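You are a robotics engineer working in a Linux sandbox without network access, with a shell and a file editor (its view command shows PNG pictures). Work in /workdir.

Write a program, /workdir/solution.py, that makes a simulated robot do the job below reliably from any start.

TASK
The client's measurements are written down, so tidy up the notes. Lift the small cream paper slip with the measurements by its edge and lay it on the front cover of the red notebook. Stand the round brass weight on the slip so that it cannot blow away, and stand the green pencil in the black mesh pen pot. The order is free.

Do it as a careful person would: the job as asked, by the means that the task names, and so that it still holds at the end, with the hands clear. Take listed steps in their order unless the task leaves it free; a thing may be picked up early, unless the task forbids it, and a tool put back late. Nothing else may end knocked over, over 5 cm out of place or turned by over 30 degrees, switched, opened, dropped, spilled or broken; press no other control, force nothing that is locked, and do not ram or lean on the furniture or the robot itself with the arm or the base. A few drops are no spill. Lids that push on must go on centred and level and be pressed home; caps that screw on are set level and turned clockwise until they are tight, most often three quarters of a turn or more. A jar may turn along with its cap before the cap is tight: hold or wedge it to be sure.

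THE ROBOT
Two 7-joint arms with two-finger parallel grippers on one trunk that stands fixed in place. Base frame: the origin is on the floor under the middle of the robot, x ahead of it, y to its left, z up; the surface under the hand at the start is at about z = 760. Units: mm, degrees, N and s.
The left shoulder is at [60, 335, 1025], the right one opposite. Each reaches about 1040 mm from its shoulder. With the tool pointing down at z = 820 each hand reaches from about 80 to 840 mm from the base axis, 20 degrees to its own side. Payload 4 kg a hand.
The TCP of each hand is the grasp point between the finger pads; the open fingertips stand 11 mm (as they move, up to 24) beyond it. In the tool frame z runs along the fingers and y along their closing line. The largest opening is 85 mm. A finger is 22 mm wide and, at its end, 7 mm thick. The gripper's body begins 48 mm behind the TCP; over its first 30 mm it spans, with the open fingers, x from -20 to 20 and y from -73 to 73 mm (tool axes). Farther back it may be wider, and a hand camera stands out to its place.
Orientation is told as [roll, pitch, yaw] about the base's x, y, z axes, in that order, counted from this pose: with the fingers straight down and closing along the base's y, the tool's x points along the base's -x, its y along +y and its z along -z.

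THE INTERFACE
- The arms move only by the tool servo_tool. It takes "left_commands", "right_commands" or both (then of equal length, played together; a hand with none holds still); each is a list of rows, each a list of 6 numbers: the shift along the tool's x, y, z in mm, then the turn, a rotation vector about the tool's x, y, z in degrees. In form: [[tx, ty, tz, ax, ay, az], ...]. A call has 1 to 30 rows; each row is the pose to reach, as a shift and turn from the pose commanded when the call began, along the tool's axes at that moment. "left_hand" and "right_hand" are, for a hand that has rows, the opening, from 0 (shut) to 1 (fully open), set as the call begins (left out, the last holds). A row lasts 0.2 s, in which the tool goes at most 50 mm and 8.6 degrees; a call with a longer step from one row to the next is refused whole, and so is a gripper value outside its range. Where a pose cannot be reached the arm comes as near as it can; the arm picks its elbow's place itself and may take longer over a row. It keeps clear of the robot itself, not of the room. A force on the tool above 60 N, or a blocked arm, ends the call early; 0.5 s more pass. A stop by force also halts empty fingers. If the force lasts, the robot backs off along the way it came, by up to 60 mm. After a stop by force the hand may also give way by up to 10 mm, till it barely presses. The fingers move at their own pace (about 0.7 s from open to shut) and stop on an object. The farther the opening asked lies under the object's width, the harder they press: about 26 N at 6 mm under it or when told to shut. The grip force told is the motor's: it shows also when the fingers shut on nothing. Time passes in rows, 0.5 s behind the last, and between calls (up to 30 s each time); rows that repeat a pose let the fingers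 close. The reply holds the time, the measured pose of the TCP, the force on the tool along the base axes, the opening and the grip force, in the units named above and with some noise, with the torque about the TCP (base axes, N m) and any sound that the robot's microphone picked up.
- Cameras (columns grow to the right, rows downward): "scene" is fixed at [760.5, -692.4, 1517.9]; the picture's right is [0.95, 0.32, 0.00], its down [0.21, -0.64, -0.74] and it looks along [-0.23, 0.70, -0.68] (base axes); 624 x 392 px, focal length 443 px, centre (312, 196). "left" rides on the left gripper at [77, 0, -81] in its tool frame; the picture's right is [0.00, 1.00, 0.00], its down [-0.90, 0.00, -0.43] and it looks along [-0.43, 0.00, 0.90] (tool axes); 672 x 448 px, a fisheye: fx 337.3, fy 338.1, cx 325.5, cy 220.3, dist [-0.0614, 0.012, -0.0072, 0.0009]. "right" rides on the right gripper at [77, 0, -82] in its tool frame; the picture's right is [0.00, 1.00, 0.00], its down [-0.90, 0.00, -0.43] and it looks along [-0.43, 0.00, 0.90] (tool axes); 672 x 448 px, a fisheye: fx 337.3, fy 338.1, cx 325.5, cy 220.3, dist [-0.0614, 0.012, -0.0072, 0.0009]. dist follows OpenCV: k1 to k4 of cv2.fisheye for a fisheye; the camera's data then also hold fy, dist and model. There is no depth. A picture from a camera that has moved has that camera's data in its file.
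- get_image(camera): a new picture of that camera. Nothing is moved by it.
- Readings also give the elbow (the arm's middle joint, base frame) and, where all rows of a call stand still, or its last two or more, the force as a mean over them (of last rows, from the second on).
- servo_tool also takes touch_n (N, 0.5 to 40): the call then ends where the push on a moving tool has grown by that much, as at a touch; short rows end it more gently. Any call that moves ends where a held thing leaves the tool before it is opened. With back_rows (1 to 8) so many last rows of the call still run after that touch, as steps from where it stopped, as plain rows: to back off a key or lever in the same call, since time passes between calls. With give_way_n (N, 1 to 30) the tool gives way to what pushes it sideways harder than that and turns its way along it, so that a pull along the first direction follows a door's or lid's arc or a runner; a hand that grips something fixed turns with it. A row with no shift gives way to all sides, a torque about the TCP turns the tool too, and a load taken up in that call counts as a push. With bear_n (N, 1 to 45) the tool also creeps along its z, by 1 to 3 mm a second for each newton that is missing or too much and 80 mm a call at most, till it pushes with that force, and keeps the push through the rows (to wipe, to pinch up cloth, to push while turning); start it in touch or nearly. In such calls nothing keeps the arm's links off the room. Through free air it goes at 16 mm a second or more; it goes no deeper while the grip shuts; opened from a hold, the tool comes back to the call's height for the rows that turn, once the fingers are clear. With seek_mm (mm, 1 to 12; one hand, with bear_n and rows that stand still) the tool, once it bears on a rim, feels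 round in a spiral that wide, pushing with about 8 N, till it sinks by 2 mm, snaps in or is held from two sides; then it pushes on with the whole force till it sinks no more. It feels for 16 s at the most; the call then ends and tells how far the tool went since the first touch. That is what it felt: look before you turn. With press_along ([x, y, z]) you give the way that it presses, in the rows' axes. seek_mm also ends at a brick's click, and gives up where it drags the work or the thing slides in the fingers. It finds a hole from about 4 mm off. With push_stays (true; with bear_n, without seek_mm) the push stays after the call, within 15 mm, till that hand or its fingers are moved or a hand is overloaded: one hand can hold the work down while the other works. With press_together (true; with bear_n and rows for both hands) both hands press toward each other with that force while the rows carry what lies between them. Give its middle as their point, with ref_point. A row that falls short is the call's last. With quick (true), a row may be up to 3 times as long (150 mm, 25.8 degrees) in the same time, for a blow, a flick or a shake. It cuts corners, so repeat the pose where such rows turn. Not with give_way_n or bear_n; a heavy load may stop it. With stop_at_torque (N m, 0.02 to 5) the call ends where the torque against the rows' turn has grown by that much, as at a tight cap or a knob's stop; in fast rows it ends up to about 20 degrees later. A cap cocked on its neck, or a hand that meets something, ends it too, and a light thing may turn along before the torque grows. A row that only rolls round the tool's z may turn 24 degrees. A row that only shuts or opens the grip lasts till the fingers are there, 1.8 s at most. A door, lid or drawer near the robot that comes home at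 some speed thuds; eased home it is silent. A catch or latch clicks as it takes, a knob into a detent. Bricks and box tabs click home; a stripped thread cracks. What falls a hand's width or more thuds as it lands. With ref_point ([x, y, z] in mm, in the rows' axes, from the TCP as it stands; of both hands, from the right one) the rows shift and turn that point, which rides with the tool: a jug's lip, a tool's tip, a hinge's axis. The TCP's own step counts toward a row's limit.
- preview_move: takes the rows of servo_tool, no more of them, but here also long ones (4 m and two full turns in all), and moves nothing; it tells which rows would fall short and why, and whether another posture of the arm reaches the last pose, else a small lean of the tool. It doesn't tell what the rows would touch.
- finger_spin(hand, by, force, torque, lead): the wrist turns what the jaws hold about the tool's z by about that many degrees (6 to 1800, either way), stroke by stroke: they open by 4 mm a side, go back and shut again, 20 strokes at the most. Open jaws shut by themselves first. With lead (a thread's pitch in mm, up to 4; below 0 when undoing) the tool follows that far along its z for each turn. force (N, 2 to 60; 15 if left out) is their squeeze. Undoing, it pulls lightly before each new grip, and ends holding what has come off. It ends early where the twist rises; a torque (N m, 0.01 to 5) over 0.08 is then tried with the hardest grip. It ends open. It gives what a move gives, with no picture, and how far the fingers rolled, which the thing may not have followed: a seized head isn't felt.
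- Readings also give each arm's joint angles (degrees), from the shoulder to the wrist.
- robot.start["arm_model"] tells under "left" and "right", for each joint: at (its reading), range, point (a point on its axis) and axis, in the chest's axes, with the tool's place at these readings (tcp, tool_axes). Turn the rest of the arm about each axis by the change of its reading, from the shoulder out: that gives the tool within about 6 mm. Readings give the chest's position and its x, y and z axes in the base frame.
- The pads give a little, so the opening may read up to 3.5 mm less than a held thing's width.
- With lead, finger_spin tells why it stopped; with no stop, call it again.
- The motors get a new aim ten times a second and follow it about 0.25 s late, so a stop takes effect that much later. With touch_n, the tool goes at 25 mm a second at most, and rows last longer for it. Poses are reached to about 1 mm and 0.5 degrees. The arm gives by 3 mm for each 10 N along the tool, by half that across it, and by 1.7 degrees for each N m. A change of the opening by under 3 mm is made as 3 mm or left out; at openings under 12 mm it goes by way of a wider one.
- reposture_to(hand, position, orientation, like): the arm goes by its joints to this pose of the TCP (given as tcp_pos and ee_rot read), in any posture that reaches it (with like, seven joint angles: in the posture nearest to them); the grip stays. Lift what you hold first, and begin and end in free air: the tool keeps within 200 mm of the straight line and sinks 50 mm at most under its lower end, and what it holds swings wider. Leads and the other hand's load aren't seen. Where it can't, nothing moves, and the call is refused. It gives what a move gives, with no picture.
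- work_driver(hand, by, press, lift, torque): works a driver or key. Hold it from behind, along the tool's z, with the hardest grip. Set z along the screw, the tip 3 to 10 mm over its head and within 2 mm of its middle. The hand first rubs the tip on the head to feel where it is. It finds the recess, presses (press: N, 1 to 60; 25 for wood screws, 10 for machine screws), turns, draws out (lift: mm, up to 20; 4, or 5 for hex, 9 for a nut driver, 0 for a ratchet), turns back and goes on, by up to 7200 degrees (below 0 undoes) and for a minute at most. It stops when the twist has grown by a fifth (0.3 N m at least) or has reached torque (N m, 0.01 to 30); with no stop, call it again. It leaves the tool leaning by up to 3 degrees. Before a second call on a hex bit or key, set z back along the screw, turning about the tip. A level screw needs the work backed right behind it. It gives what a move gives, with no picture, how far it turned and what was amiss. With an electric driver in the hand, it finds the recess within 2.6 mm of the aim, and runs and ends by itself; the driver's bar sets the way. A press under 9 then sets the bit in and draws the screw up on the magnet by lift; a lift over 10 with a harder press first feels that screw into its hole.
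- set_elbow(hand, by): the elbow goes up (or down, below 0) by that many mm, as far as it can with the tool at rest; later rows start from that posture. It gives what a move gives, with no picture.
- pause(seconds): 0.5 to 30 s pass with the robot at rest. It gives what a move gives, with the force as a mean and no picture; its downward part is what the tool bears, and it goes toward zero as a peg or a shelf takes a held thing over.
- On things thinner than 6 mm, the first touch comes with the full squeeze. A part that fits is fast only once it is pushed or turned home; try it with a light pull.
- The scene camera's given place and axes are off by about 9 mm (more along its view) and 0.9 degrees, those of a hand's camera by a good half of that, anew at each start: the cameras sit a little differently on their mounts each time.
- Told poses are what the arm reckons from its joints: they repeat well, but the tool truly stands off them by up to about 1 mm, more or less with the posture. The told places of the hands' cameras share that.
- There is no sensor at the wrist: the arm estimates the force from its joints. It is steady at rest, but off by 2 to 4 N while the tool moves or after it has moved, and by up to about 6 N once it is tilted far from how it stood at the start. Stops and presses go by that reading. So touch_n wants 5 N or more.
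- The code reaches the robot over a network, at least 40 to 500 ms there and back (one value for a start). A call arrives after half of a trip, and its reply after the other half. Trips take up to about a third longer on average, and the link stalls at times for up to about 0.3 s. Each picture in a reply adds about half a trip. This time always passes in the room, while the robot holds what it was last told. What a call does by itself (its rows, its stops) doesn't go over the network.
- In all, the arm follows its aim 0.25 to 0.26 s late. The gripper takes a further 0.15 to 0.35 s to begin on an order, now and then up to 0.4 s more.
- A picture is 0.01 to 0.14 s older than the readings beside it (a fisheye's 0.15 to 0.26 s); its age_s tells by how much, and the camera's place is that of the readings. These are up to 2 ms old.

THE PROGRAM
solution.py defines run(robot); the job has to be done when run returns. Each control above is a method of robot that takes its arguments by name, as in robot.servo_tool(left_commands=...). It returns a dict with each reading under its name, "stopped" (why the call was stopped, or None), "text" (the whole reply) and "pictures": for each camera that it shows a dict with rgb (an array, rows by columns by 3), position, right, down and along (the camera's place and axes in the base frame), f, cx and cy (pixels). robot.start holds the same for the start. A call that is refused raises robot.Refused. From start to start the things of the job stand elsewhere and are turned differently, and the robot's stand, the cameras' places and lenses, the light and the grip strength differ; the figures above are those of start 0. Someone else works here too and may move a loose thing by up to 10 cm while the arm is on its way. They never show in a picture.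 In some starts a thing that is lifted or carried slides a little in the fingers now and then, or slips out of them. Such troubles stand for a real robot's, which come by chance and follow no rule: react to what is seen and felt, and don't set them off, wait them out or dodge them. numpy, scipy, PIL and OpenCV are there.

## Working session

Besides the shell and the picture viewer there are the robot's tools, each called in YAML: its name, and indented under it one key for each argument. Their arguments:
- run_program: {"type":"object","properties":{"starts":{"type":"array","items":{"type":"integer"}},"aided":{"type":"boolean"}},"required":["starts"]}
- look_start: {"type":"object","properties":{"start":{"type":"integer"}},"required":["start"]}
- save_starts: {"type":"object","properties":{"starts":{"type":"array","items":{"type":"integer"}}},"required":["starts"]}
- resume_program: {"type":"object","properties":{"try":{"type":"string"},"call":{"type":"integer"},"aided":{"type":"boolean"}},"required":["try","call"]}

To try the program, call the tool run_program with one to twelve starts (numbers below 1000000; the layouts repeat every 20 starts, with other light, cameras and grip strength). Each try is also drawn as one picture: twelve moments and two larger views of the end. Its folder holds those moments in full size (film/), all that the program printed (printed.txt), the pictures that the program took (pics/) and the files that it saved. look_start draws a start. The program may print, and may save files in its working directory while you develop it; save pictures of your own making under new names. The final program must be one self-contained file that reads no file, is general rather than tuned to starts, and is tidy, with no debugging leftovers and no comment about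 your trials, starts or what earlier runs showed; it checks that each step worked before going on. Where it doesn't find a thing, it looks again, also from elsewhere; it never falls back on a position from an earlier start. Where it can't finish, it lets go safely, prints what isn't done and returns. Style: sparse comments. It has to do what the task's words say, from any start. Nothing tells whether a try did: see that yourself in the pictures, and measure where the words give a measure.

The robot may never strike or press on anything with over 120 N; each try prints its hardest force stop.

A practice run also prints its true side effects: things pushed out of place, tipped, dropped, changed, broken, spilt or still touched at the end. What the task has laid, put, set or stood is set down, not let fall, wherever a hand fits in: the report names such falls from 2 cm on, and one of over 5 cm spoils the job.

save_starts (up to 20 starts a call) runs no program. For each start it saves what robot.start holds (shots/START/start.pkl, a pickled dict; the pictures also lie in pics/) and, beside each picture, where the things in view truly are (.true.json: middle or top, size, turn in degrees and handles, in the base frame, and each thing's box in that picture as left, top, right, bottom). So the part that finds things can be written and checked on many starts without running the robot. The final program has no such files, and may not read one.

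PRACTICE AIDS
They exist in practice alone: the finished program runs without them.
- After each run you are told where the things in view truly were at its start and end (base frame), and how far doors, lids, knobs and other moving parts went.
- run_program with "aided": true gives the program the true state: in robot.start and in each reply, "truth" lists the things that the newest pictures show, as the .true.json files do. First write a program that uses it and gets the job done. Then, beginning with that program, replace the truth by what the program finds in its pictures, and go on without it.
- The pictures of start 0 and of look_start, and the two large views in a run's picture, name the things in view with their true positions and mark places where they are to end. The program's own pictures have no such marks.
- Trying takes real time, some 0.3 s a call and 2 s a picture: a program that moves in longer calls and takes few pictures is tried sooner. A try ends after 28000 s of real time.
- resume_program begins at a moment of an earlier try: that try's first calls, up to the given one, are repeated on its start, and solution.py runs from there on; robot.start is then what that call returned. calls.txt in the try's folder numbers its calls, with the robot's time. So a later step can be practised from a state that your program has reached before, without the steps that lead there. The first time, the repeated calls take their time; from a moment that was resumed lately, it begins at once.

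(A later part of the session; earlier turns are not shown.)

```bash
cd /workdir && ls && cat build.sh && wc -l src/* && cat src/a_head.py src/b_vision.py
```

```text
brief.sh
build.sh
dry.py
e1.py
e2.py
e3.py
e4.py
ev.py
ev0.py
geo.py
kin0.py
lib0.py
libk.py
montage.py
pics
runs
shots
solution.py
src
start0
t_ik.py
tmp
tri.py
#!/bin/bash
cd /workdir
if [ "$1" = final ]; then cat src/a_head.py src/b_vision.py src/c_motion.py src/d_job.py > solution.py
else cat src/a_head.py src/b_vision.py src/c_motion.py src/d_job.py src/z_debug.py > solution.py; fi
python3 -c "import ast;ast.parse(open('solution.py').read())"
   93 src/a_head.py
  390 src/b_vision.py
  251 src/c_motion.py
  594 src/d_job.py
   79 src/z_debug.py
 1407 total
"""Lay the measurement slip on the notebook, weigh it down and stand the pencil in the pot.

The slip is drawn over the table's edge with the shut fingertips and taken there by its faces.
Every step looks first, acts once and looks again, until the pictures show it done.
"""
from dataclasses import dataclass
from itertools import product
from operator import itemgetter

import cv2
import numpy as np
from scipy import ndimage
from scipy.optimize import least_squares
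from scipy.spatial.transform import Rotation

# Millimetres and degrees; rectangles are given as half length and half width.
TABLE_Z = 760.0
WORK_AREA = (np.array([150.0, -520.0]), np.array([960.0, 480.0]))
SLIP = np.array([74.0, 53.0])
BOOK, COVER_H = np.array([105.0, 75.0]), 13.0
WEIGHT_R, DISC_H, WEIGHT_H = 27.0, 11.0, 34.0
POT_R, POT_H = 41.5, 97.0
PENCIL_LEN, PENCIL_PAINT, PENCIL_R = 172.0, 152.0, 3.5


class Trouble(Exception):
    """A step didn't go as planned."""


def unit(deg):
    a = np.radians(deg)
    return np.stack([np.cos(a), np.sin(a)], -1)


def bearing(v):
    return float(np.degrees(np.arctan2(v[1], v[0])))


def wrap(deg, period=360.0):
    return (deg + period / 2) % period - period / 2


def norm(v):
    return np.linalg.norm(v, axis=-1)


def lift(xy, z):
    xy = np.asarray(xy, float)
    return np.concatenate([xy, np.broadcast_to(z, xy.shape[:-1])[..., None]], -1)


def lattice(*ranges):
    return np.stack(np.meshgrid(*ranges, indexing="ij"), -1)


@dataclass
class Spot:
    """Where a thing lies: its middle, the direction of its length and how sure that is."""
    xy: np.ndarray
    angle: float = 0.0
    score: float = 0.0

    def world(self, local):
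        local = np.asarray(local, float)
        return self.xy + local[..., :1] * unit(self.angle) + local[..., 1:] * unit(self.angle + 90)

    def local(self, xy):
        d = np.asarray(xy, float) - self.xy
        return np.stack([d @ unit(self.angle), d @ unit(self.angle + 90)], -1)

    def outside(self, half, xy):
        """Signed distance of points from a rectangle lying here, negative inside."""
        d = np.abs(self.local(xy)) - half
        return norm(np.maximum(d, 0)) + np.minimum(d.max(-1), 0)


def sweep(course, count):
    """That many places on each leg of a course, without its start."""
    return [Spot(a.xy + part * (b.xy - a.xy), a.angle + part * (b.angle - a.angle))
            for a, b in zip(course[:-1], course[1:]) for part in np.arange(1, count + 1) / count]


def outline(half, step):
    """Points round a rectangle and their outward normals."""
    points, normals = [], []
    for axis, sign in product((0, 1), (1, -1)):
        run = half[1 - axis]
        side = np.zeros((int(2 * run / step) + 1, 2))
        side[:, axis], side[:, 1 - axis] = sign * half[axis], np.linspace(-run, run, len(side))
        points.append(side)
        normals.append(np.tile(sign * np.eye(2)[axis], (len(side), 1)))
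    return np.vstack(points), np.vstack(normals)


# ---------------------------------------------------------------- seeing

WHITE = np.log(255 + 12)


def mounted(position, axes, error):
    """A camera's true place and axes from the told ones and the error of its mount."""
    turn = Rotation.from_rotvec(error[..., 3:], degrees=True).as_matrix()
    return position + (axes @ error[..., :3, None])[..., 0], axes @ turn


class View:
    """One picture as logarithmic colour maps, sampled at places in the room; hidden places read NaN."""

    def __init__(self, camera, picture, mount_error, opening):
        self.camera, self.lens = camera, picture
        self.told = (np.array(picture["position"], float),
                     np.array([picture[k] for k in ("right", "down", "along")], float).T)
        self.position, self.axes = mounted(*self.told, mount_error)
        rgb = cv2.GaussianBlur(np.asarray(picture["rgb"], np.float32), (0, 0), 0.7)
        if camera != "scene":
            rgb[self.hidden(rgb.shape, opening)] = np.nan
        r, g, b = np.log(rgb + 12).transpose(2, 0, 1)
        self.maps = {"red": r - g - 0.5 * np.maximum(g - b, 0),
                     "pale": (g + b) / 2 - np.maximum(r - g - 0.25, 0),
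                     "brass": g - b + 0.15 * g,
                     "green": g - np.maximum(r, b - 0.1),
                     "warm": r - g,
                     "light": r}

    def hidden(self, shape, opening):
        v, u = np.mgrid[:shape[0], :shape[1]]
        du, dv = np.abs(u - self.lens["cx"]), v - self.lens["cy"]
        fingers = (dv > 15) & ((du > opening - 2) | (dv > 2 * opening))
        return fingers | (np.hypot(du, dv) > 325)

    def sample(self, name, points):
        x, y, z = np.moveaxis((points - self.position) @ self.axes, -1, 0)
        lens = self.lens
        if lens.get("model") == "fisheye":
            r = np.hypot(x, y) + 1e-9
            t = np.minimum(np.arctan2(r, z), 1.3)
            scale = t * np.polyval([*lens["dist"][::-1], 1.0], t * t) / r
        else:
            scale = 1 / np.maximum(z, 1e-3)
        pixels = [lens["cy"] + lens.get("fy", lens["f"]) * y * scale, lens["cx"] + lens["f"] * x * scale]
        return ndimage.map_coordinates(self.maps[name], pixels, order=1, cval=np.nan)

    def from_above(self, name, z, area, res):
        """The map on the level z as an image whose first index runs along x and second along y."""
        return self.sample(name, lift(lattice(*(np.arange(lo, hi, res) for lo, hi in zip(*area))), z))


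def known(values):
    return np.nan_to_num(values).astype(np.float32)


def correlate(image, kernel):
    return cv2.filter2D(image, -1, kernel.astype(np.float32), borderType=cv2.BORDER_CONSTANT)


def peak(score, area, res):
    index = np.unravel_index(np.argmax(score), score.shape)
    return Spot(area[0] + res * np.array(index), 0.0, float(score[index]))


def best_turned(image, area, res, step, rate):
    """The best place and angle of a shape; rate() scores it with its length along the first index."""
    size = int(np.hypot(*image.shape))
    middle = (np.array(image.shape) - 1) / 2
    best = Spot(area[0], 0.0, -1.0)
    for angle in np.arange(0, 180, step):
        turn = np.column_stack([unit(angle), unit(angle + 90)])
        start = middle - turn @ np.full(2, (size - 1) / 2)
        matrix = np.column_stack([turn[::-1, ::-1], start[::-1]])
        score = rate(cv2.warpAffine(image, matrix, (size, size), borderValue=np.nan,
                                    flags=cv2.INTER_LINEAR | cv2.WARP_INVERSE_MAP))
        index = np.unravel_index(np.argmax(score), score.shape)
        if score[index] > best.score:
            best = Spot(area[0] + res * (start + turn @ index), float(angle), float(score[index]))
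    return best


def edge_offsets(view, name, points, normals, reach):
    """How far out along each normal the map falls most steeply, and by how much."""
    steps = np.arange(-reach - 2, reach + 2.01, 0.5)
    profile = view.sample(name, points[:, None] + steps[:, None] * normals[:, None])
    fall = known(profile[:, :-8] - profile[:, 8:])
    weights = np.maximum(fall - 0.7 * fall.max(1, keepdims=True), 0) + 1e-9
    return weights @ steps[4:-4] / weights.sum(1), fall.max(1)


def fit_outline(view, name, rough, points, normals, z, contrast):
    """Moves an outline onto the picture's edges; the score is the share of it that lies on one."""
    spot = Spot(rough.xy.copy(), rough.angle)
    lever = points[:, 0] * normals[:, 1] - points[:, 1] * normals[:, 0]
    for reach in (8, 5, 4):
        out = spot.world(normals) - spot.xy
        offset, fall = edge_offsets(view, name, lift(spot.world(points), z), lift(out, 0), reach)
        terms = np.column_stack([out, np.radians(lever), np.ones(len(out))])
        strength = np.clip(fall / contrast, 0, 1)
        miss = np.zeros(len(out))
        for _ in range(4):
            weighted = terms.T * strength ** 2 / (1 + (miss / 1.5) ** 2)
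            fix = np.linalg.solve(weighted @ terms + np.diag([0.3, 0.3, 0.3, 3]), weighted @ offset)
            miss = offset - terms @ fix
        spot.xy += fix[:2]
        spot.angle += fix[2]
    spot.score = float(np.mean(strength * (np.abs(miss) < 3)))
    return spot


def find_rectangle(view, name, half, z, area, contrast, fill):
    res, gap = 3.0, 2
    length, width = (int(round(h / res)) for h in half)

    def rate(image):
        total = 0
        for axis, (far, run) in enumerate(((length, width), (width, length))):
            fall = known(np.roll(image, gap, axis) - np.roll(image, -gap, axis)) / contrast
            box = (2 * run - 3, 1) if axis == 0 else (1, 2 * run - 3)
            for sign in (1, -1):
                total = total + np.roll(cv2.blur(np.clip(sign * fall, -0.3, 1), box), -sign * far, axis)
        return total / 4 + 0.3 * cv2.blur(known(fill(image)), (2 * width - 3, 2 * length - 3))

    rough = best_turned(view.from_above(name, z, area, res), area, res, 4, rate)
    spot = fit_outline(view, name, rough, *outline(half, 4), z, contrast)
    border = np.vstack([outline(half - inset, 4)[0] for inset in (6, 11)])
    filled = known(fill(view.sample(name, lift(spot.world(border), z)))).mean()
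    spot.score = min(spot.score, 1.2 * float(filled))
    return spot


def find_book(view, area, z):
    return find_rectangle(view, "red", BOOK, z, area, 0.22, lambda red: np.clip((red - 0.3) / 0.25, 0, 1))


def find_slip(view, area, z):
    dark = np.nanpercentile(view.maps["pale"], 25)
    return find_rectangle(view, "pale", SLIP, z, area, 0.4, lambda pale: np.clip((pale - dark - 0.35) / 0.3, 0, 1))


def ring_kernel(inner, outer, res):
    n = int(outer / res) + 2
    x, y = np.mgrid[-n:n + 1, -n:n + 1] * res
    r = np.hypot(x, y)
    ring = np.clip((r - inner) / res + 0.5, 0, 1) * np.clip((outer - r) / res + 0.5, 0, 1)
    return ring / ring.sum(), np.arctan2(y, x)


def disc_score(image, radius, res, contrast):
    """How far round each place the map falls across a circle of that radius."""
    def moved(by):
        return cv2.warpAffine(image, np.float32([[1, 0, -by[1]], [0, 1, -by[0]]]), image.shape[::-1],
                              borderValue=np.nan)

    falls = [known(moved(way * (radius - 6) / res) - moved(way * (radius + 6) / res))
             for way in unit(np.arange(0, 360, 15))]
    return np.clip(np.array(falls) / contrast, -0.5, 1).mean(0)


def find_weight(view, area, z):
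    res = 2.0
    image = view.from_above("brass", z, area, res)
    yellow = known(np.clip((image - np.nanmedian(view.maps["brass"]) - 0.25) / 0.3, 0, 1))
    filled = correlate(yellow, ring_kernel(-res, WEIGHT_R - 3, res)[0])
    rough = peak(np.minimum(disc_score(image, WEIGHT_R, res, 0.35), 2 * filled), area, res)
    normals = unit(np.arange(0, 360, 6))
    spot = fit_outline(view, "brass", rough, WEIGHT_R * normals, normals, z, 0.25)
    spot.score = (spot.score + 2 * rough.score) / 3
    return spot


def find_pot(view, area, z):
    """The pot shows as a thin rim on the level z over a dull round floor."""
    res, floor_z = 1.5, z - POT_H + 3
    ring, phase = ring_kernel(POT_R - 2.5, POT_R + 2.5, res)
    xx = yy = xy = 0
    for name, gain in (("light", 1.0), ("warm", 2.0)):
        image = cv2.GaussianBlur(view.from_above(name, z, area, res), (0, 0), 0.8)
        gx, gy = (gain * known(g) for g in np.gradient(image))
        xx, yy, xy = xx + gx * gx, yy + gy * gy, xy + gx * gy
    xx, yy, xy = (cv2.GaussianBlur(t, (0, 0), 1.0) for t in (xx, yy, xy))
    energy = xx + yy + 0.025 ** 2
    rim = (correlate((xx - yy) / energy, ring * np.cos(2 * phase))
           + correlate(2 * xy / energy, ring * np.sin(2 * phase)))
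    warm, light = (view.from_above(name, floor_z, area, res) for name in ("warm", "light"))
    floor = disc_score(cv2.GaussianBlur(-warm - 0.3 * light, (0, 0), 1.0), POT_R, res, 0.15)
    dark = correlate(known(np.clip((WHITE - 0.15 - light) / 0.3, 0, 1)), ring_kernel(-res, POT_R - 5, res)[0])
    floor = cv2.dilate(floor * dark, np.ones((5, 5)))
    return peak(np.sqrt(np.maximum(rim, 0) * np.maximum(floor, 0)), area, res)


def longest_run(flags):
    labels, count = ndimage.label(ndimage.binary_closing(flags, np.ones(7)))
    return labels == 1 + np.bincount(labels)[1:].argmax() if count else flags & False


def find_pencil(view, area, z):
    """The pencil lying flat; its angle points to the sharpened end."""
    res = 2.0

    def rate(image):
        beside = np.maximum(np.roll(image, 5, 1), np.roll(image, -5, 1))
        ridge = np.minimum((image - beside) / 0.3, (image + 0.1) / 0.2)
        return cv2.blur(np.clip(known(ridge), 0, 1), (1, int(PENCIL_PAINT / res)))

    rough = best_turned(view.from_above("green", z, area, res), area, res, 2, rate)
    along, across = np.arange(-130.0, 131), np.arange(-10, 10.1, 0.5)
    green = view.sample("green", lift(rough.world(lattice(along, across)), z))
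    paint = known(green - np.maximum(green[:, :1], green[:, -1:]))
    height = paint.max(1)
    run = longest_run((height > 0.45 * np.median(height[np.abs(along) < 60])) & (known(green).max(1) > 0))
    if abs(run.sum() - PENCIL_PAINT) > 15:
        return Spot(rough.xy, rough.angle, 0.5 * rough.score)
    weights = np.maximum(paint[run] - 0.5 * height[run, None], 0) + 1e-9
    slope, offset = np.polyfit(along[run], weights @ across / weights.sum(1), 1)
    middle = along[run].mean()
    spot = Spot(rough.world([middle, offset + slope * middle]), rough.angle + np.degrees(slope), rough.score)
    cone = lattice(run.sum() / 2 + np.arange(3.0, 11), [0.0, -8, 8])
    ahead, behind = (view.sample("light", lift(spot.world(end * cone), z)).mean(0) @ [1, -0.5, -0.5]
                     for end in (1, -1))
    if not abs(ahead - behind) > 0.08:
        return Spot(spot.xy, spot.angle, 0.5 * spot.score)
    spot.angle += 0 if ahead > behind else 180
    spot.xy = spot.world([(PENCIL_LEN - PENCIL_PAINT) / 2, 0])
    return spot


def find_held_pencil(views, tip, axes, expected):
    """Where the held pencil's paint ends, in the tool's axes; it may have slid or swung between the pads."""
    reach, swings = np.arange(20.0, 190), np.arange(-50, 50.1, 1)
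    lines = np.insert(reach[:, None] * unit(bearing(expected[::2]) + swings)[:, None], 1, 0, axis=-1)
    total = -0.15 * np.abs(swings)[:, None] - 0.05 * np.abs(reach - norm(expected))
    for view in views:
        way, best = np.cross(axes @ expected, tip - view.position), 0
        for aside in np.arange(-4, 4.1, 2):
            green = view.sample("green", tip + aside * way / norm(way) + lines @ axes.T)
            best = np.maximum(best, np.cumsum(known(np.clip(green / 0.1, -1, 1)), 1) - abs(aside))
        total = total + best
    return lines[np.unravel_index(np.argmax(total), total.shape)]


def pencil_stands_in(pot, views):
    """Whether two views agree on something green at nearly every level above the pot's rim."""
    across = np.arange(-70, 71, 2.0)
    room = lattice(pot.xy[0] + across, pot.xy[1] + across, TABLE_Z + POT_H + np.arange(6, 34, 3.0))
    votes = sum(ndimage.binary_dilation(known(view.sample("green", room)) > 0.05).astype(int) for view in views)
    return (votes >= 2).any((0, 1)).mean() > 0.7


def find_table_edge(view, xy):
    """The table's left edge beside xy: a point on it and its direction away from the robot."""
    along, across = np.arange(-260.0, 200, 5), np.arange(-20.0, 520)
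    best = Spot(xy)
    for angle in np.arange(-8, 8.1, 0.5):
        frame = Spot(xy, angle)
        pale = view.sample("pale", lift(frame.world(lattice(along, across)), TABLE_Z))
        rise = pale[:, 4:] - pale[:, :-4]
        score = np.tanh(known(rise) / 0.25).mean(0) / np.maximum(np.isfinite(rise).mean(0), 0.6)
        if score.max() > best.score:
            top = np.flatnonzero(score > 0.97 * score.max())
            top = top[np.abs(top - score.argmax()) < 5]
            best = Spot(frame.world([0, across[2 + top].mean()]), float(angle), float(score.max()))
    return best


@dataclass(frozen=True)
class Kind:
    find: object
    level: float  # height of the outline that is fitted
    sure: float  # score that counts in any view
    distance: float  # of a close look
    half: tuple  # footprint: a rectangle widened by a radius
    radius: float
    height: float


KINDS = {
    "notebook": Kind(find_book, COVER_H, 0.65, 350, tuple(BOOK), 3, COVER_H + 4),
    "slip": Kind(find_slip, 0, 0.75, 320, tuple(SLIP), 0, 0),
    "weight": Kind(find_weight, DISC_H / 2, 0.7, 270, (0, 0), WEIGHT_R, WEIGHT_H),
    "pot": Kind(find_pot, POT_H, 0.55, 260, (0, 0), POT_R, POT_H + 1),
    "pencil": Kind(find_pencil, PENCIL_R, 0.75, 290, (PENCIL_LEN / 2, 0), PENCIL_R, 2 * PENCIL_R),
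}


def alike(name, a, b, tolerance):
    """Whether two spots show a thing in the same place."""
    turned = 0 if name in ("pot", "weight") else wrap(a.angle - b.angle, 360 if name == "pencil" else 180)
    return norm(a.xy - b.xy) < tolerance and abs(turned) < 6


class Desk:
    """What is known of the things. Sightings of a thing at rest also calibrate the cameras' mounts."""
    CAMERAS = ("left", "right", "scene")
    MOUNT_PLAY = np.repeat([[4.0, 0.5], [4.0, 0.5], [8.0, 0.8]], 3, axis=1)

    def __init__(self):
        self.things, self.source, self.last_places = {}, {}, {}
        self.edge, self.pot_filled = None, False
        self.sightings = []
        self.mounts = np.zeros((3, 6))

    def view(self, camera, picture, opening):
        return View(camera, picture, self.mounts[self.CAMERAS.index(camera)], opening)

    def expect(self, name, spot):
        """A thing has come to lie about there."""
        self.source.pop(name, None)
        self.things[name], self.last_places[name] = spot, spot.xy

    def forget(self, name, near):
        self.source.pop(name, None)
        self.things.pop(name, None)
        self.last_places[name] = near

    def base(self, name, xy):
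        """The height of what a thing lying at xy rests on."""
        book = self.things.get("notebook")
        on_cover = name != "notebook" and book is not None and book.outside(BOOK, xy) < 0
        return TABLE_Z + COVER_H * on_cover

    def gap(self, name, xy):
        return self.things[name].outside(KINDS[name].half, xy) - KINDS[name].radius

    def distance(self, name, xy, z):
        """How far points in the room are from a thing."""
        gap, top = self.gap(name, xy), self.base(name, self.things[name].xy) + KINDS[name].height
        if name == "pot" and self.pot_filled:
            gap, top = gap - 35, TABLE_Z + PENCIL_LEN + 5
        return np.hypot(np.maximum(gap, 0), np.maximum(z - top, 0))

    def notice(self, view, sought=(), close=None, tolerance=28.0):
        """Looks for the known things near their places and the sought ones anywhere; returns those seen."""
        seen = []
        for name, kind in KINDS.items():
            old = self.things.get(name)
            if name in sought:
                area, z = WORK_AREA, TABLE_Z + kind.level
            elif old is not None:
                reach = norm(kind.half) + kind.radius + 125
                area, z = (old.xy - reach, old.xy + reach), self.base(name, old.xy) + kind.level
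            else:
                continue
            spot = kind.find(view, area, z)
            if self.base(name, spot.xy) + kind.level != z:
                z = self.base(name, spot.xy) + kind.level
                spot = kind.find(view, (spot.xy - 130, spot.xy + 130), z)
            if spot.score >= kind.sure * (0.8 if name == close else 1):
                self.record(view, name, spot, z, name == close, tolerance)
                seen.append(name)
        if seen:
            self.calibrate()
        return seen

    def record(self, view, name, spot, z, trusted, tolerance):
        ray = lift(spot.xy, z) - view.position
        noise = (0.4 + 0.002 * norm(ray)) * (2 if name in ("pot", "pencil") else 1) / spot.score ** 2
        old = self.sightings[self.source[name]] if name in self.source else None
        at_rest = old is not None and alike(name, spot, self.things[name], tolerance)
        self.sightings.append({"camera": self.CAMERAS.index(view.camera), "position": view.told[0],
                               "axes": view.told[1], "ray": ray @ view.axes, "z": z, "noise": noise,
                               "rest": old["rest"] if at_rest else len(self.sightings)})
        if trusted or not at_rest or noise < 1.2 * old["noise"]:
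            self.expect(name, spot)
            self.source[name] = len(self.sightings) - 1

    def calibrate(self):
        s = {key: np.array([one[key] for one in self.sightings]) for key in self.sightings[0]}
        share = (s["rest"][:, None] == s["rest"]) / s["noise"] ** 2
        share /= share.sum(1, keepdims=True)

        def places(mounts):
            position, axes = mounted(s["position"], s["axes"], mounts[s["camera"]])
            ray = (axes @ s["ray"][..., None])[..., 0]
            return position[:, :2] + ray[:, :2] * ((s["z"] - position[:, 2]) / ray[:, 2])[:, None]

        def misfit(x):
            xy = places(x.reshape(3, 6) * self.MOUNT_PLAY)
            return np.concatenate([((xy - share @ xy) / s["noise"][:, None]).ravel(), x])

        fit = least_squares(misfit, (self.mounts / self.MOUNT_PLAY).ravel(), loss="soft_l1", f_scale=2.0,
                            max_nfev=30)
        self.mounts = fit.x.reshape(3, 6) * self.MOUNT_PLAY
        xy = places(self.mounts)
        for name, index in self.source.items():
            self.things[name] = Spot(xy[index], self.things[name].angle, self.things[name].score)
```

```bash
cd /workdir && cat src/c_motion.py src/z_debug.py
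```

```text
# ---------------------------------------------------------------- moving
# A pose is the point of the shut fingertips, the heading that the fingers lean toward,
# their lean from straight down, and the spin about their own line.

TIP = 24.3
DOWN = np.diag([-1.0, 1.0, -1.0])
CAMERA = np.array([77.0, 0.0, -81.0 - TIP])
SIGHT = np.array([-0.13, 0.0, 0.99])  # through the middle of the picture's part that the fingers leave free
FULL_OPENING, FINGER_HALF = 85.0, 11.0
GRIP_WIDTHS = {"slip": (0.4, 6), "weight": (8, 26), "pencil": (2.5, 11)}


def pose(xy, z, heading, lean, spin):
    return np.array([*xy, z, heading, lean, spin], float)


def shifted(start, xy, z):
    return start + pose(xy, z, 0, 0, 0)


def raised(start, by):
    return shifted(start, (0, 0), by)


def tool_axes(poses):
    angles = poses[..., 3:] * [1, -1, 1]
    matrices = Rotation.from_euler("ZYZ", angles.reshape(-1, 3), degrees=True).as_matrix() @ DOWN
    return matrices.reshape(*angles.shape, 3)


def holding(point, at, heading, lean, spin):
    """The pose that brings a point given in the tool's axes to a place."""
    result = pose((0, 0), 0, heading, lean, spin)
    result[:3] = at - tool_axes(result) @ point
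    return result


def pose_of(tip, axes, near):
    lean = np.degrees(np.arccos(np.clip(-axes[2, 2], -1, 1)))
    heading, lean = (near[3] + wrap(bearing(axes[:, 2]) - near[3]), lean) if lean > 1.5 else (near[3], 0)
    spin = -bearing(axes[:, 0] @ tool_axes(pose((0, 0), 0, heading, lean, 0)))
    return pose(tip[:2], tip[2], heading, lean, near[5] + wrap(spin - near[5]))


def turn_between(a, b):
    return Rotation.from_matrix(b @ np.swapaxes(a, -1, -2)).as_rotvec(degrees=True)


def between(keys, step, turn):
    """Evenly spaced poses along key poses, without the first."""
    path = []
    for a, b in zip(keys[:-1], keys[1:]):
        d = np.abs(b - a)
        angle = np.hypot(d[..., 3] + d[..., 5], d[..., 4])
        count = int(np.ceil(max(norm(d[..., :3]).max() / step, angle.max() / turn, 1)))
        path += [a + (b - a) * i / count for i in range(1, count + 1)]
    return path


def hand_balls(opening):
    """Balls (x, y, z, radius) that cover the hand, in the tool's axes from the fingertips."""
    jaws = [(0, s * y, z, r) for s in (1, -1) for y, z, r in
            ((opening / 2 + 2, -11, 11), (opening / 2 + 18, -40, 16), (opening / 8 + 44, -86, 19))]
    body = [(0, 0, -115, 42), (-42, 0, -106, 24), (80, 0, -112, 24), (55, 0, -165, 35)]
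    return np.array(jaws + body + [(0, 0, z, 48) for z in (-160, -215, -275, -334)], float)


class Chain:
    """An arm's kinematics, for many postures at once."""

    def __init__(self, start, name):
        model = start["arm_model"][name]
        chest, origin = np.array(start["chest axes"], float), np.array(start["chest position"], float)
        self.zero = np.array(model["at"], float)
        self.low, self.high = np.array(model["range"], float).T
        self.points = np.array(model["point"]) @ chest + origin
        self.axes = np.array(model["axis"]) @ chest
        self.axes /= norm(self.axes)[:, None]
        self.tool = Rotation.from_matrix((np.array(model["tool_axes"]) @ chest).T).as_matrix()
        self.tip = np.array(model["tcp"]) @ chest + origin + TIP * self.tool[:, 2]
        self.cross = np.cross(np.eye(3), self.axes[:, None])
        self.shoulder = self.points[1]

    def forward(self, joints):
        a = np.radians(joints - self.zero)[..., None, None]
        turns = np.eye(3) + np.sin(a) * self.cross + (1 - np.cos(a)) * (self.cross @ self.cross)
        turn, shift = np.broadcast_to(np.eye(3), (len(joints), 3, 3)), 0
        points, axes = [], []
        for j in range(7):
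            points.append(turn @ self.points[j] + shift)
            axes.append(turn @ self.axes[j])
            turn = turn @ turns[:, j]
            shift = points[-1] - turn @ self.points[j]
        return turn @ self.tip + shift, turn @ self.tool, np.stack(points, 1), np.stack(axes, 1)

    def solve(self, poses, joints, rounds, afresh=False):
        """Damped least squares from the given joints; returns the joints and whether they reach."""
        goal = tool_axes(poses)
        ease = np.array([1, 1, 0.15 if afresh else 1, 1, 1, 1, 1.0])
        for left in range(rounds, -1, -1):
            tip, tool, points, axes = self.forward(joints)
            error = np.hstack([(poses[:, :3] - tip) / 300, np.radians(turn_between(tool, goal))])
            if not left:
                return joints, norm(error) < 0.012
            rates = np.concatenate([np.cross(axes, tip[:, None] - points) / 300, axes], 2)
            eased = rates * ease[:, None]
            step = (eased @ np.linalg.solve(rates.swapaxes(1, 2) @ eased + 0.002 * np.eye(6),
                                            error[..., None]))[..., 0]
            joints = joints + np.degrees(step) * np.minimum(1, 0.5 / (np.abs(step).max(1, keepdims=True) + 1e-9))
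            if afresh:
                joints[:, 6] = wrap(joints[:, 6])
            joints[:, :6] = np.clip(joints[:, :6], self.low[:6], self.high[:6])

    def seeds(self, poses, swivel):
        wrist = poses[:, :3] - 334 * tool_axes(poses)[:, :, 2] - self.shoulder
        joints = np.tile([0.0, 45, swivel, 70, 0, 60, 0], (len(poses), 1))
        joints[:, 0] = np.sign(self.axes[0, 2]) * np.degrees(np.arctan2(wrist[:, 1], wrist[:, 0])) + swivel / 2
        return joints

    def strain(self, joints):
        """A cost for nearness to the joints' ends and to a straight elbow or wrist."""
        room = np.minimum(joints - self.low, self.high - joints)
        room[:, 3] = np.minimum(self.high[3] - joints[:, 3] + 2, (joints[:, 3] - 12) * 0.7)
        room[:, 6] *= 0.6
        cost = 0.25 * (np.maximum(16 - room, 0) ** 2).sum(1) + np.maximum(20 - np.abs(joints[:, 5]), 0)
        return np.where(room.min(1) < 4, np.inf, cost)

    def balls(self, joints, hand):
        """The middles and radii of balls over the hand, the forearm and the upper arm."""
        tip, tool, points, _ = self.forward(joints)
        part = np.linspace(0.2, 1, 5)[:, None]
        links = [points[:, a, None] + part * (points[:, b, None] - points[:, a, None]) for a, b in ((5, 3), (3, 1))]
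        middles = np.concatenate([tip[:, None] + hand[:, :3] @ tool.swapaxes(1, 2), *links], 1)
        return middles, np.concatenate([hand[:, 3], np.full(10, 55.0)])


@dataclass
class Plan:
    cost: float
    keys: np.ndarray
    note: object = None
    joints: np.ndarray = None


class Hand:
    def __init__(self, robot, name):
        self.robot, self.name = robot, name
        self.chain = Chain(robot.start, name)
        self.side = np.sign(self.chain.shoulder[1])
        self.load, self.trail = None, []
        self.read(robot.start, np.zeros(6))

    def read(self, reply, aim):
        """Takes in a reply; tells whether the hand is at the pose aimed at."""
        self.parked = False
        self.joints = np.array(reply[f"{self.name}_joint angles"], float)
        self.width = reply[f"{self.name}_gripper_width"]
        self.axes = Rotation.from_euler("xyz", reply[f"{self.name}_ee_rot"], degrees=True).as_matrix() @ DOWN
        self.tip = np.array(reply[f"{self.name}_tcp_pos"], float) + TIP * self.axes[:, 2]
        turned = norm(turn_between(self.axes, tool_axes(aim))) > 2.5
        self.pose = pose_of(self.tip, self.axes, aim) if turned else np.concatenate([self.tip, aim[3:]])
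        return not turned and norm(self.tip - aim[:3]) < 8

    def play(self, tips, axes, aim, opening=None, **how):
        shifts = (tips - TIP * axes[:, :, 2] - self.tip + TIP * self.axes[:, 2]) @ self.axes
        turns = Rotation.from_matrix(self.axes.T @ axes).as_rotvec(degrees=True)
        how[f"{self.name}_commands"] = np.hstack([shifts, turns]).tolist()
        if opening is not None:
            how[f"{self.name}_hand"] = opening / FULL_OPENING
        if "bear_n" in how:
            how["press_along"] = (-self.axes[2]).tolist()
        reply = self.robot.servo_tool(**how)
        return reply["stopped"], self.read(reply, aim)

    def move(self, *keys, step=35, turn=7, opening=None, **how):
        """Goes along key poses; with touch_n it tells whether it ended at a touch."""
        path = np.array(between([self.pose, *keys], step, turn))
        for part in np.array_split(path, -(-len(path) // 30)):
            begin = self.pose
            stopped, arrived = self.play(part[:, :3], tool_axes(part), part[-1], opening, **how)
            opening = None
            if self.load:
                done = np.argmin(norm(part[:, :3] - self.tip) + norm(turn_between(tool_axes(part), self.axes)))
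                self.trail += [begin, *part[:done]]
                if not self.holds():
                    raise Trouble(f"the {self.load} slipped out of the fingers")
            if stopped and "touch_n" in how:
                return True
            if stopped or not arrived:
                raise Trouble(f"the {self.name} hand didn't get there: {stopped or 'out of reach'}")
        return False

    def touch_down(self, expected, early=4, beyond=8):
        """Sinks till it touches about where expected; a stop on the way counts only if it comes again there."""
        last = None
        while self.move(raised(expected, -beyond), step=3, touch_n=5):
            if self.pose[2] < expected[2] + early:
                return
            if last is not None and last - self.pose[2] < 2:
                raise Trouble(f"the {self.name} hand met something on its way down")
            last = self.pose[2]
            self.move(raised(self.pose, 2))

    def set_opening(self, opening):
        self.play(self.tip[None], self.axes[None], self.pose, opening)

    def take(self, name):
        self.set_opening(0.0)
        if not GRIP_WIDTHS[name][0] <= self.width <= GRIP_WIDTHS[name][1]:
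            raise Trouble(f"the fingers missed the {name}")
        self.load, self.trail = name, []

    def holds(self):
        return self.load is not None and self.width >= 0.6 * GRIP_WIDTHS[self.load][0]

    def withdraw(self):
        """Frees the fingers and lifts the hand off the desk."""
        if self.pose[2] > TABLE_Z + 100:
            return
        if 0.3 < self.width < 30:
            self.set_opening(36)
        if self.pose[4] > 45:
            self.move(shifted(self.pose, -50 * unit(self.pose[3]), 0), step=10)
        self.move(raised(self.pose, TABLE_Z + 130 - self.pose[2]), step=15)

    def travel(self, plan):
        """Goes through free air to the plan's first pose, in the planned posture."""
        goal, axes = plan.keys[0], tool_axes(plan.keys[0])
        if np.abs(plan.joints - self.joints).max() > 25:
            angles = Rotation.from_matrix(axes @ DOWN).as_euler("xyz", degrees=True)
            try:
                reply = self.robot.reposture_to(hand=self.name, position=(goal[:3] - TIP * axes[:, 2]).tolist(),
                                                orientation=angles.tolist(), like=plan.joints.tolist())
                if self.read(reply, goal):
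                    return
            except self.robot.Refused:
                pass
        count = int(np.abs(plan.joints - self.joints).sum() / 2) + 2
        tips, tools, _, _ = self.chain.forward(np.linspace(self.joints, plan.joints, count))
        progress = np.cumsum(np.maximum(norm(np.diff(tips, axis=0)) / 25,
                                        norm(turn_between(tools[:-1], tools[1:])) / 5))
        rows = np.append(1 + np.flatnonzero(np.diff(np.floor(progress))), count - 1)
        for part in np.array_split(rows, -(-len(rows) // 30)):
            aim = pose_of(tips[part[-1]], tools[part[-1]], goal)
            stopped, arrived = self.play(tips[part], tools[part], aim)
            if stopped or norm(self.tip - aim[:3]) > 25:
                raise Trouble(f"the {self.name} hand found no way there")
        self.pose = np.concatenate([self.tip, goal[3:]]) if arrived else self.pose
        if norm(self.tip - goal[:3]) > 8 or not arrived:
            self.move(goal)


# ---- development logging
_PICS=open('pics.jsonl','w')
import json as _json, time as _time, builtins as _b
_LOG=open('log.txt','w',buffering=1)
def print(*a):
    _b.print(*a,file=_LOG)
    if not str(a[0]).startswith((' ','>>','<<')): _b.print(*a)
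_NAMES={'notebook':'notebook','slip':'measurement slip','weight':'pattern weight','pot':'pen pot','pencil':'pencil'}
_T={}
class _Spy:
    def __init__(s,r): s.r=r; s.start=r.start; s.Refused=r.Refused; s.n=0; s.w={}; s.t=0; s.keep(r.start)
    def keep(s,o):
        for t in o.get('truth',[]) or []:
            old=_T.get(t['name']); _T[t['name']]=t
            if old and np.linalg.norm(np.subtract(old['centre'],t['centre']))>2.5:
                print(f"      ~ {t['name']} {old['centre']} -> {t['centre']} yaw {t.get('yaw')} tilt {t.get('tilt')}"+(f" open {t.get('lies_open')}" if 'lies_open' in t else ''))
    def __getattr__(s,k):
        f=getattr(s.r,k)
        def g(**a):
            s.n+=1
            try: o=f(**a)
            except s.Refused as e:
                print(f'  [{s.n}] {k} REFUSED {e}'); raise
            if k in('servo_tool','reposture_to'):
                h=a.get('hand') or ('left' if 'left_commands' in a else 'right')
                extra=[l for l in o['text'].split('\n') if not l.startswith(('left_','right_','chest','t:','left joints','right joints'))]
                opt={x:(round(y,2) if isinstance(y,float) else y) for x,y in a.items() if x in('touch_n','bear_n','left_hand','right_hand')}
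                print(f"  [{s.n}] t={o['t']} {k[:5]} {h} {len(a.get(h+'_commands',[]))} {opt} p={o[h+'_tcp_pos']} w={o[h+'_gripper_width']} fz={o[h+'_ft_force'][2]} q={np.round(o[h+'_joint angles']).astype(int).tolist()}"+(f" like={np.round(a['like']).astype(int).tolist()}" if 'like' in a else ''),['TOUCH '+e[15:17] if 'as much as was asked' in e else e[:200] for e in extra] or '')
            elif k=='get_image':
                print(f"  [{s.n}] picture {a['camera']}")
                _json.dump({'n':s.n,'camera':a['camera'],'w':s.w.get(a['camera']),'truth':o.get('truth')},_PICS); _PICS.write('\n'); _PICS.flush()
            for h in('left','right'): s.w[h]=o.get(h+'_gripper_width',s.w.get(h))
            s.keep(o)
            return o
        return g
_notice=Desk.notice
def _n(self,view,*a,**k):
    seen=_notice(self,view,*a,**k); out=[]
    for n in seen:
        s=self.things[n]; t=_T.get(_NAMES[n])
        out.append(f"{n} {s.xy.round(1).tolist()} {s.angle:.0f} s={s.score:.2f}"+(f" err={(s.xy-t['centre'][:2]).round(1).tolist()}" if t else ''))
    print('    saw',view.camera,'; '.join(out)); return seen
Desk.notice=_n
_choose=Bench.choose
def _c(self,hand,plans,**k):
    t=_time.process_time(); p=_choose(self,hand,plans,**k)
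    print(f'    choose {hand.name} n={len(plans)} {_time.process_time()-t:.1f}s',p and (round(float(p.cost),1),np.round(p.keys[0]).tolist(),np.round(p.keys[-1]).tolist())); return p
Bench.choose=_c
def _wrap(cls,name):
    f=getattr(cls,name)
    def g(self,*a,**k):
        print('>>',name); r=f(self,*a,**k)
        if r is True or r is False: print('<<',name,r)
        return r
    setattr(cls,name,g)
for _m in ['let_go','search']: _wrap(Bench,_m)
def _wrapg(name):
    f=globals()[name]
    def g(*a,**k):
        print('>>',name); r=f(*a,**k)
        if r is not None and r: print('<<',name,r)
        return r
    globals()[name]=g
for _m in ['lay_slip','slide_to_edge','carry_slip','draw_slip','carry_weight','weigh_down','stand_pencil','carry_pencil','put_weight_aside','disturbed']: _wrapg(_m)
def _wrapf(name):
    f=globals()[name]
    def g(*a,**k):
        r=f(*a,**k); print('    ',name,r)
        t=_T.get('pencil')
        if name=='find_held_pencil' and t:
            c=(np.array(t['centre'])-a[1])@a[2]; print('     true centre in tool',c.round(1),'tilt',t['tilt'],'foot z',t['foot_top_z'],'est foot',(a[1]+a[2]@r).round(1))
        return r
    globals()[name]=g
for _m in ['find_held_pencil','find_table_edge','pencil_stands_in']: _wrapf(_m)
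_run=run
def run(robot):
    _run(_Spy(robot))
```

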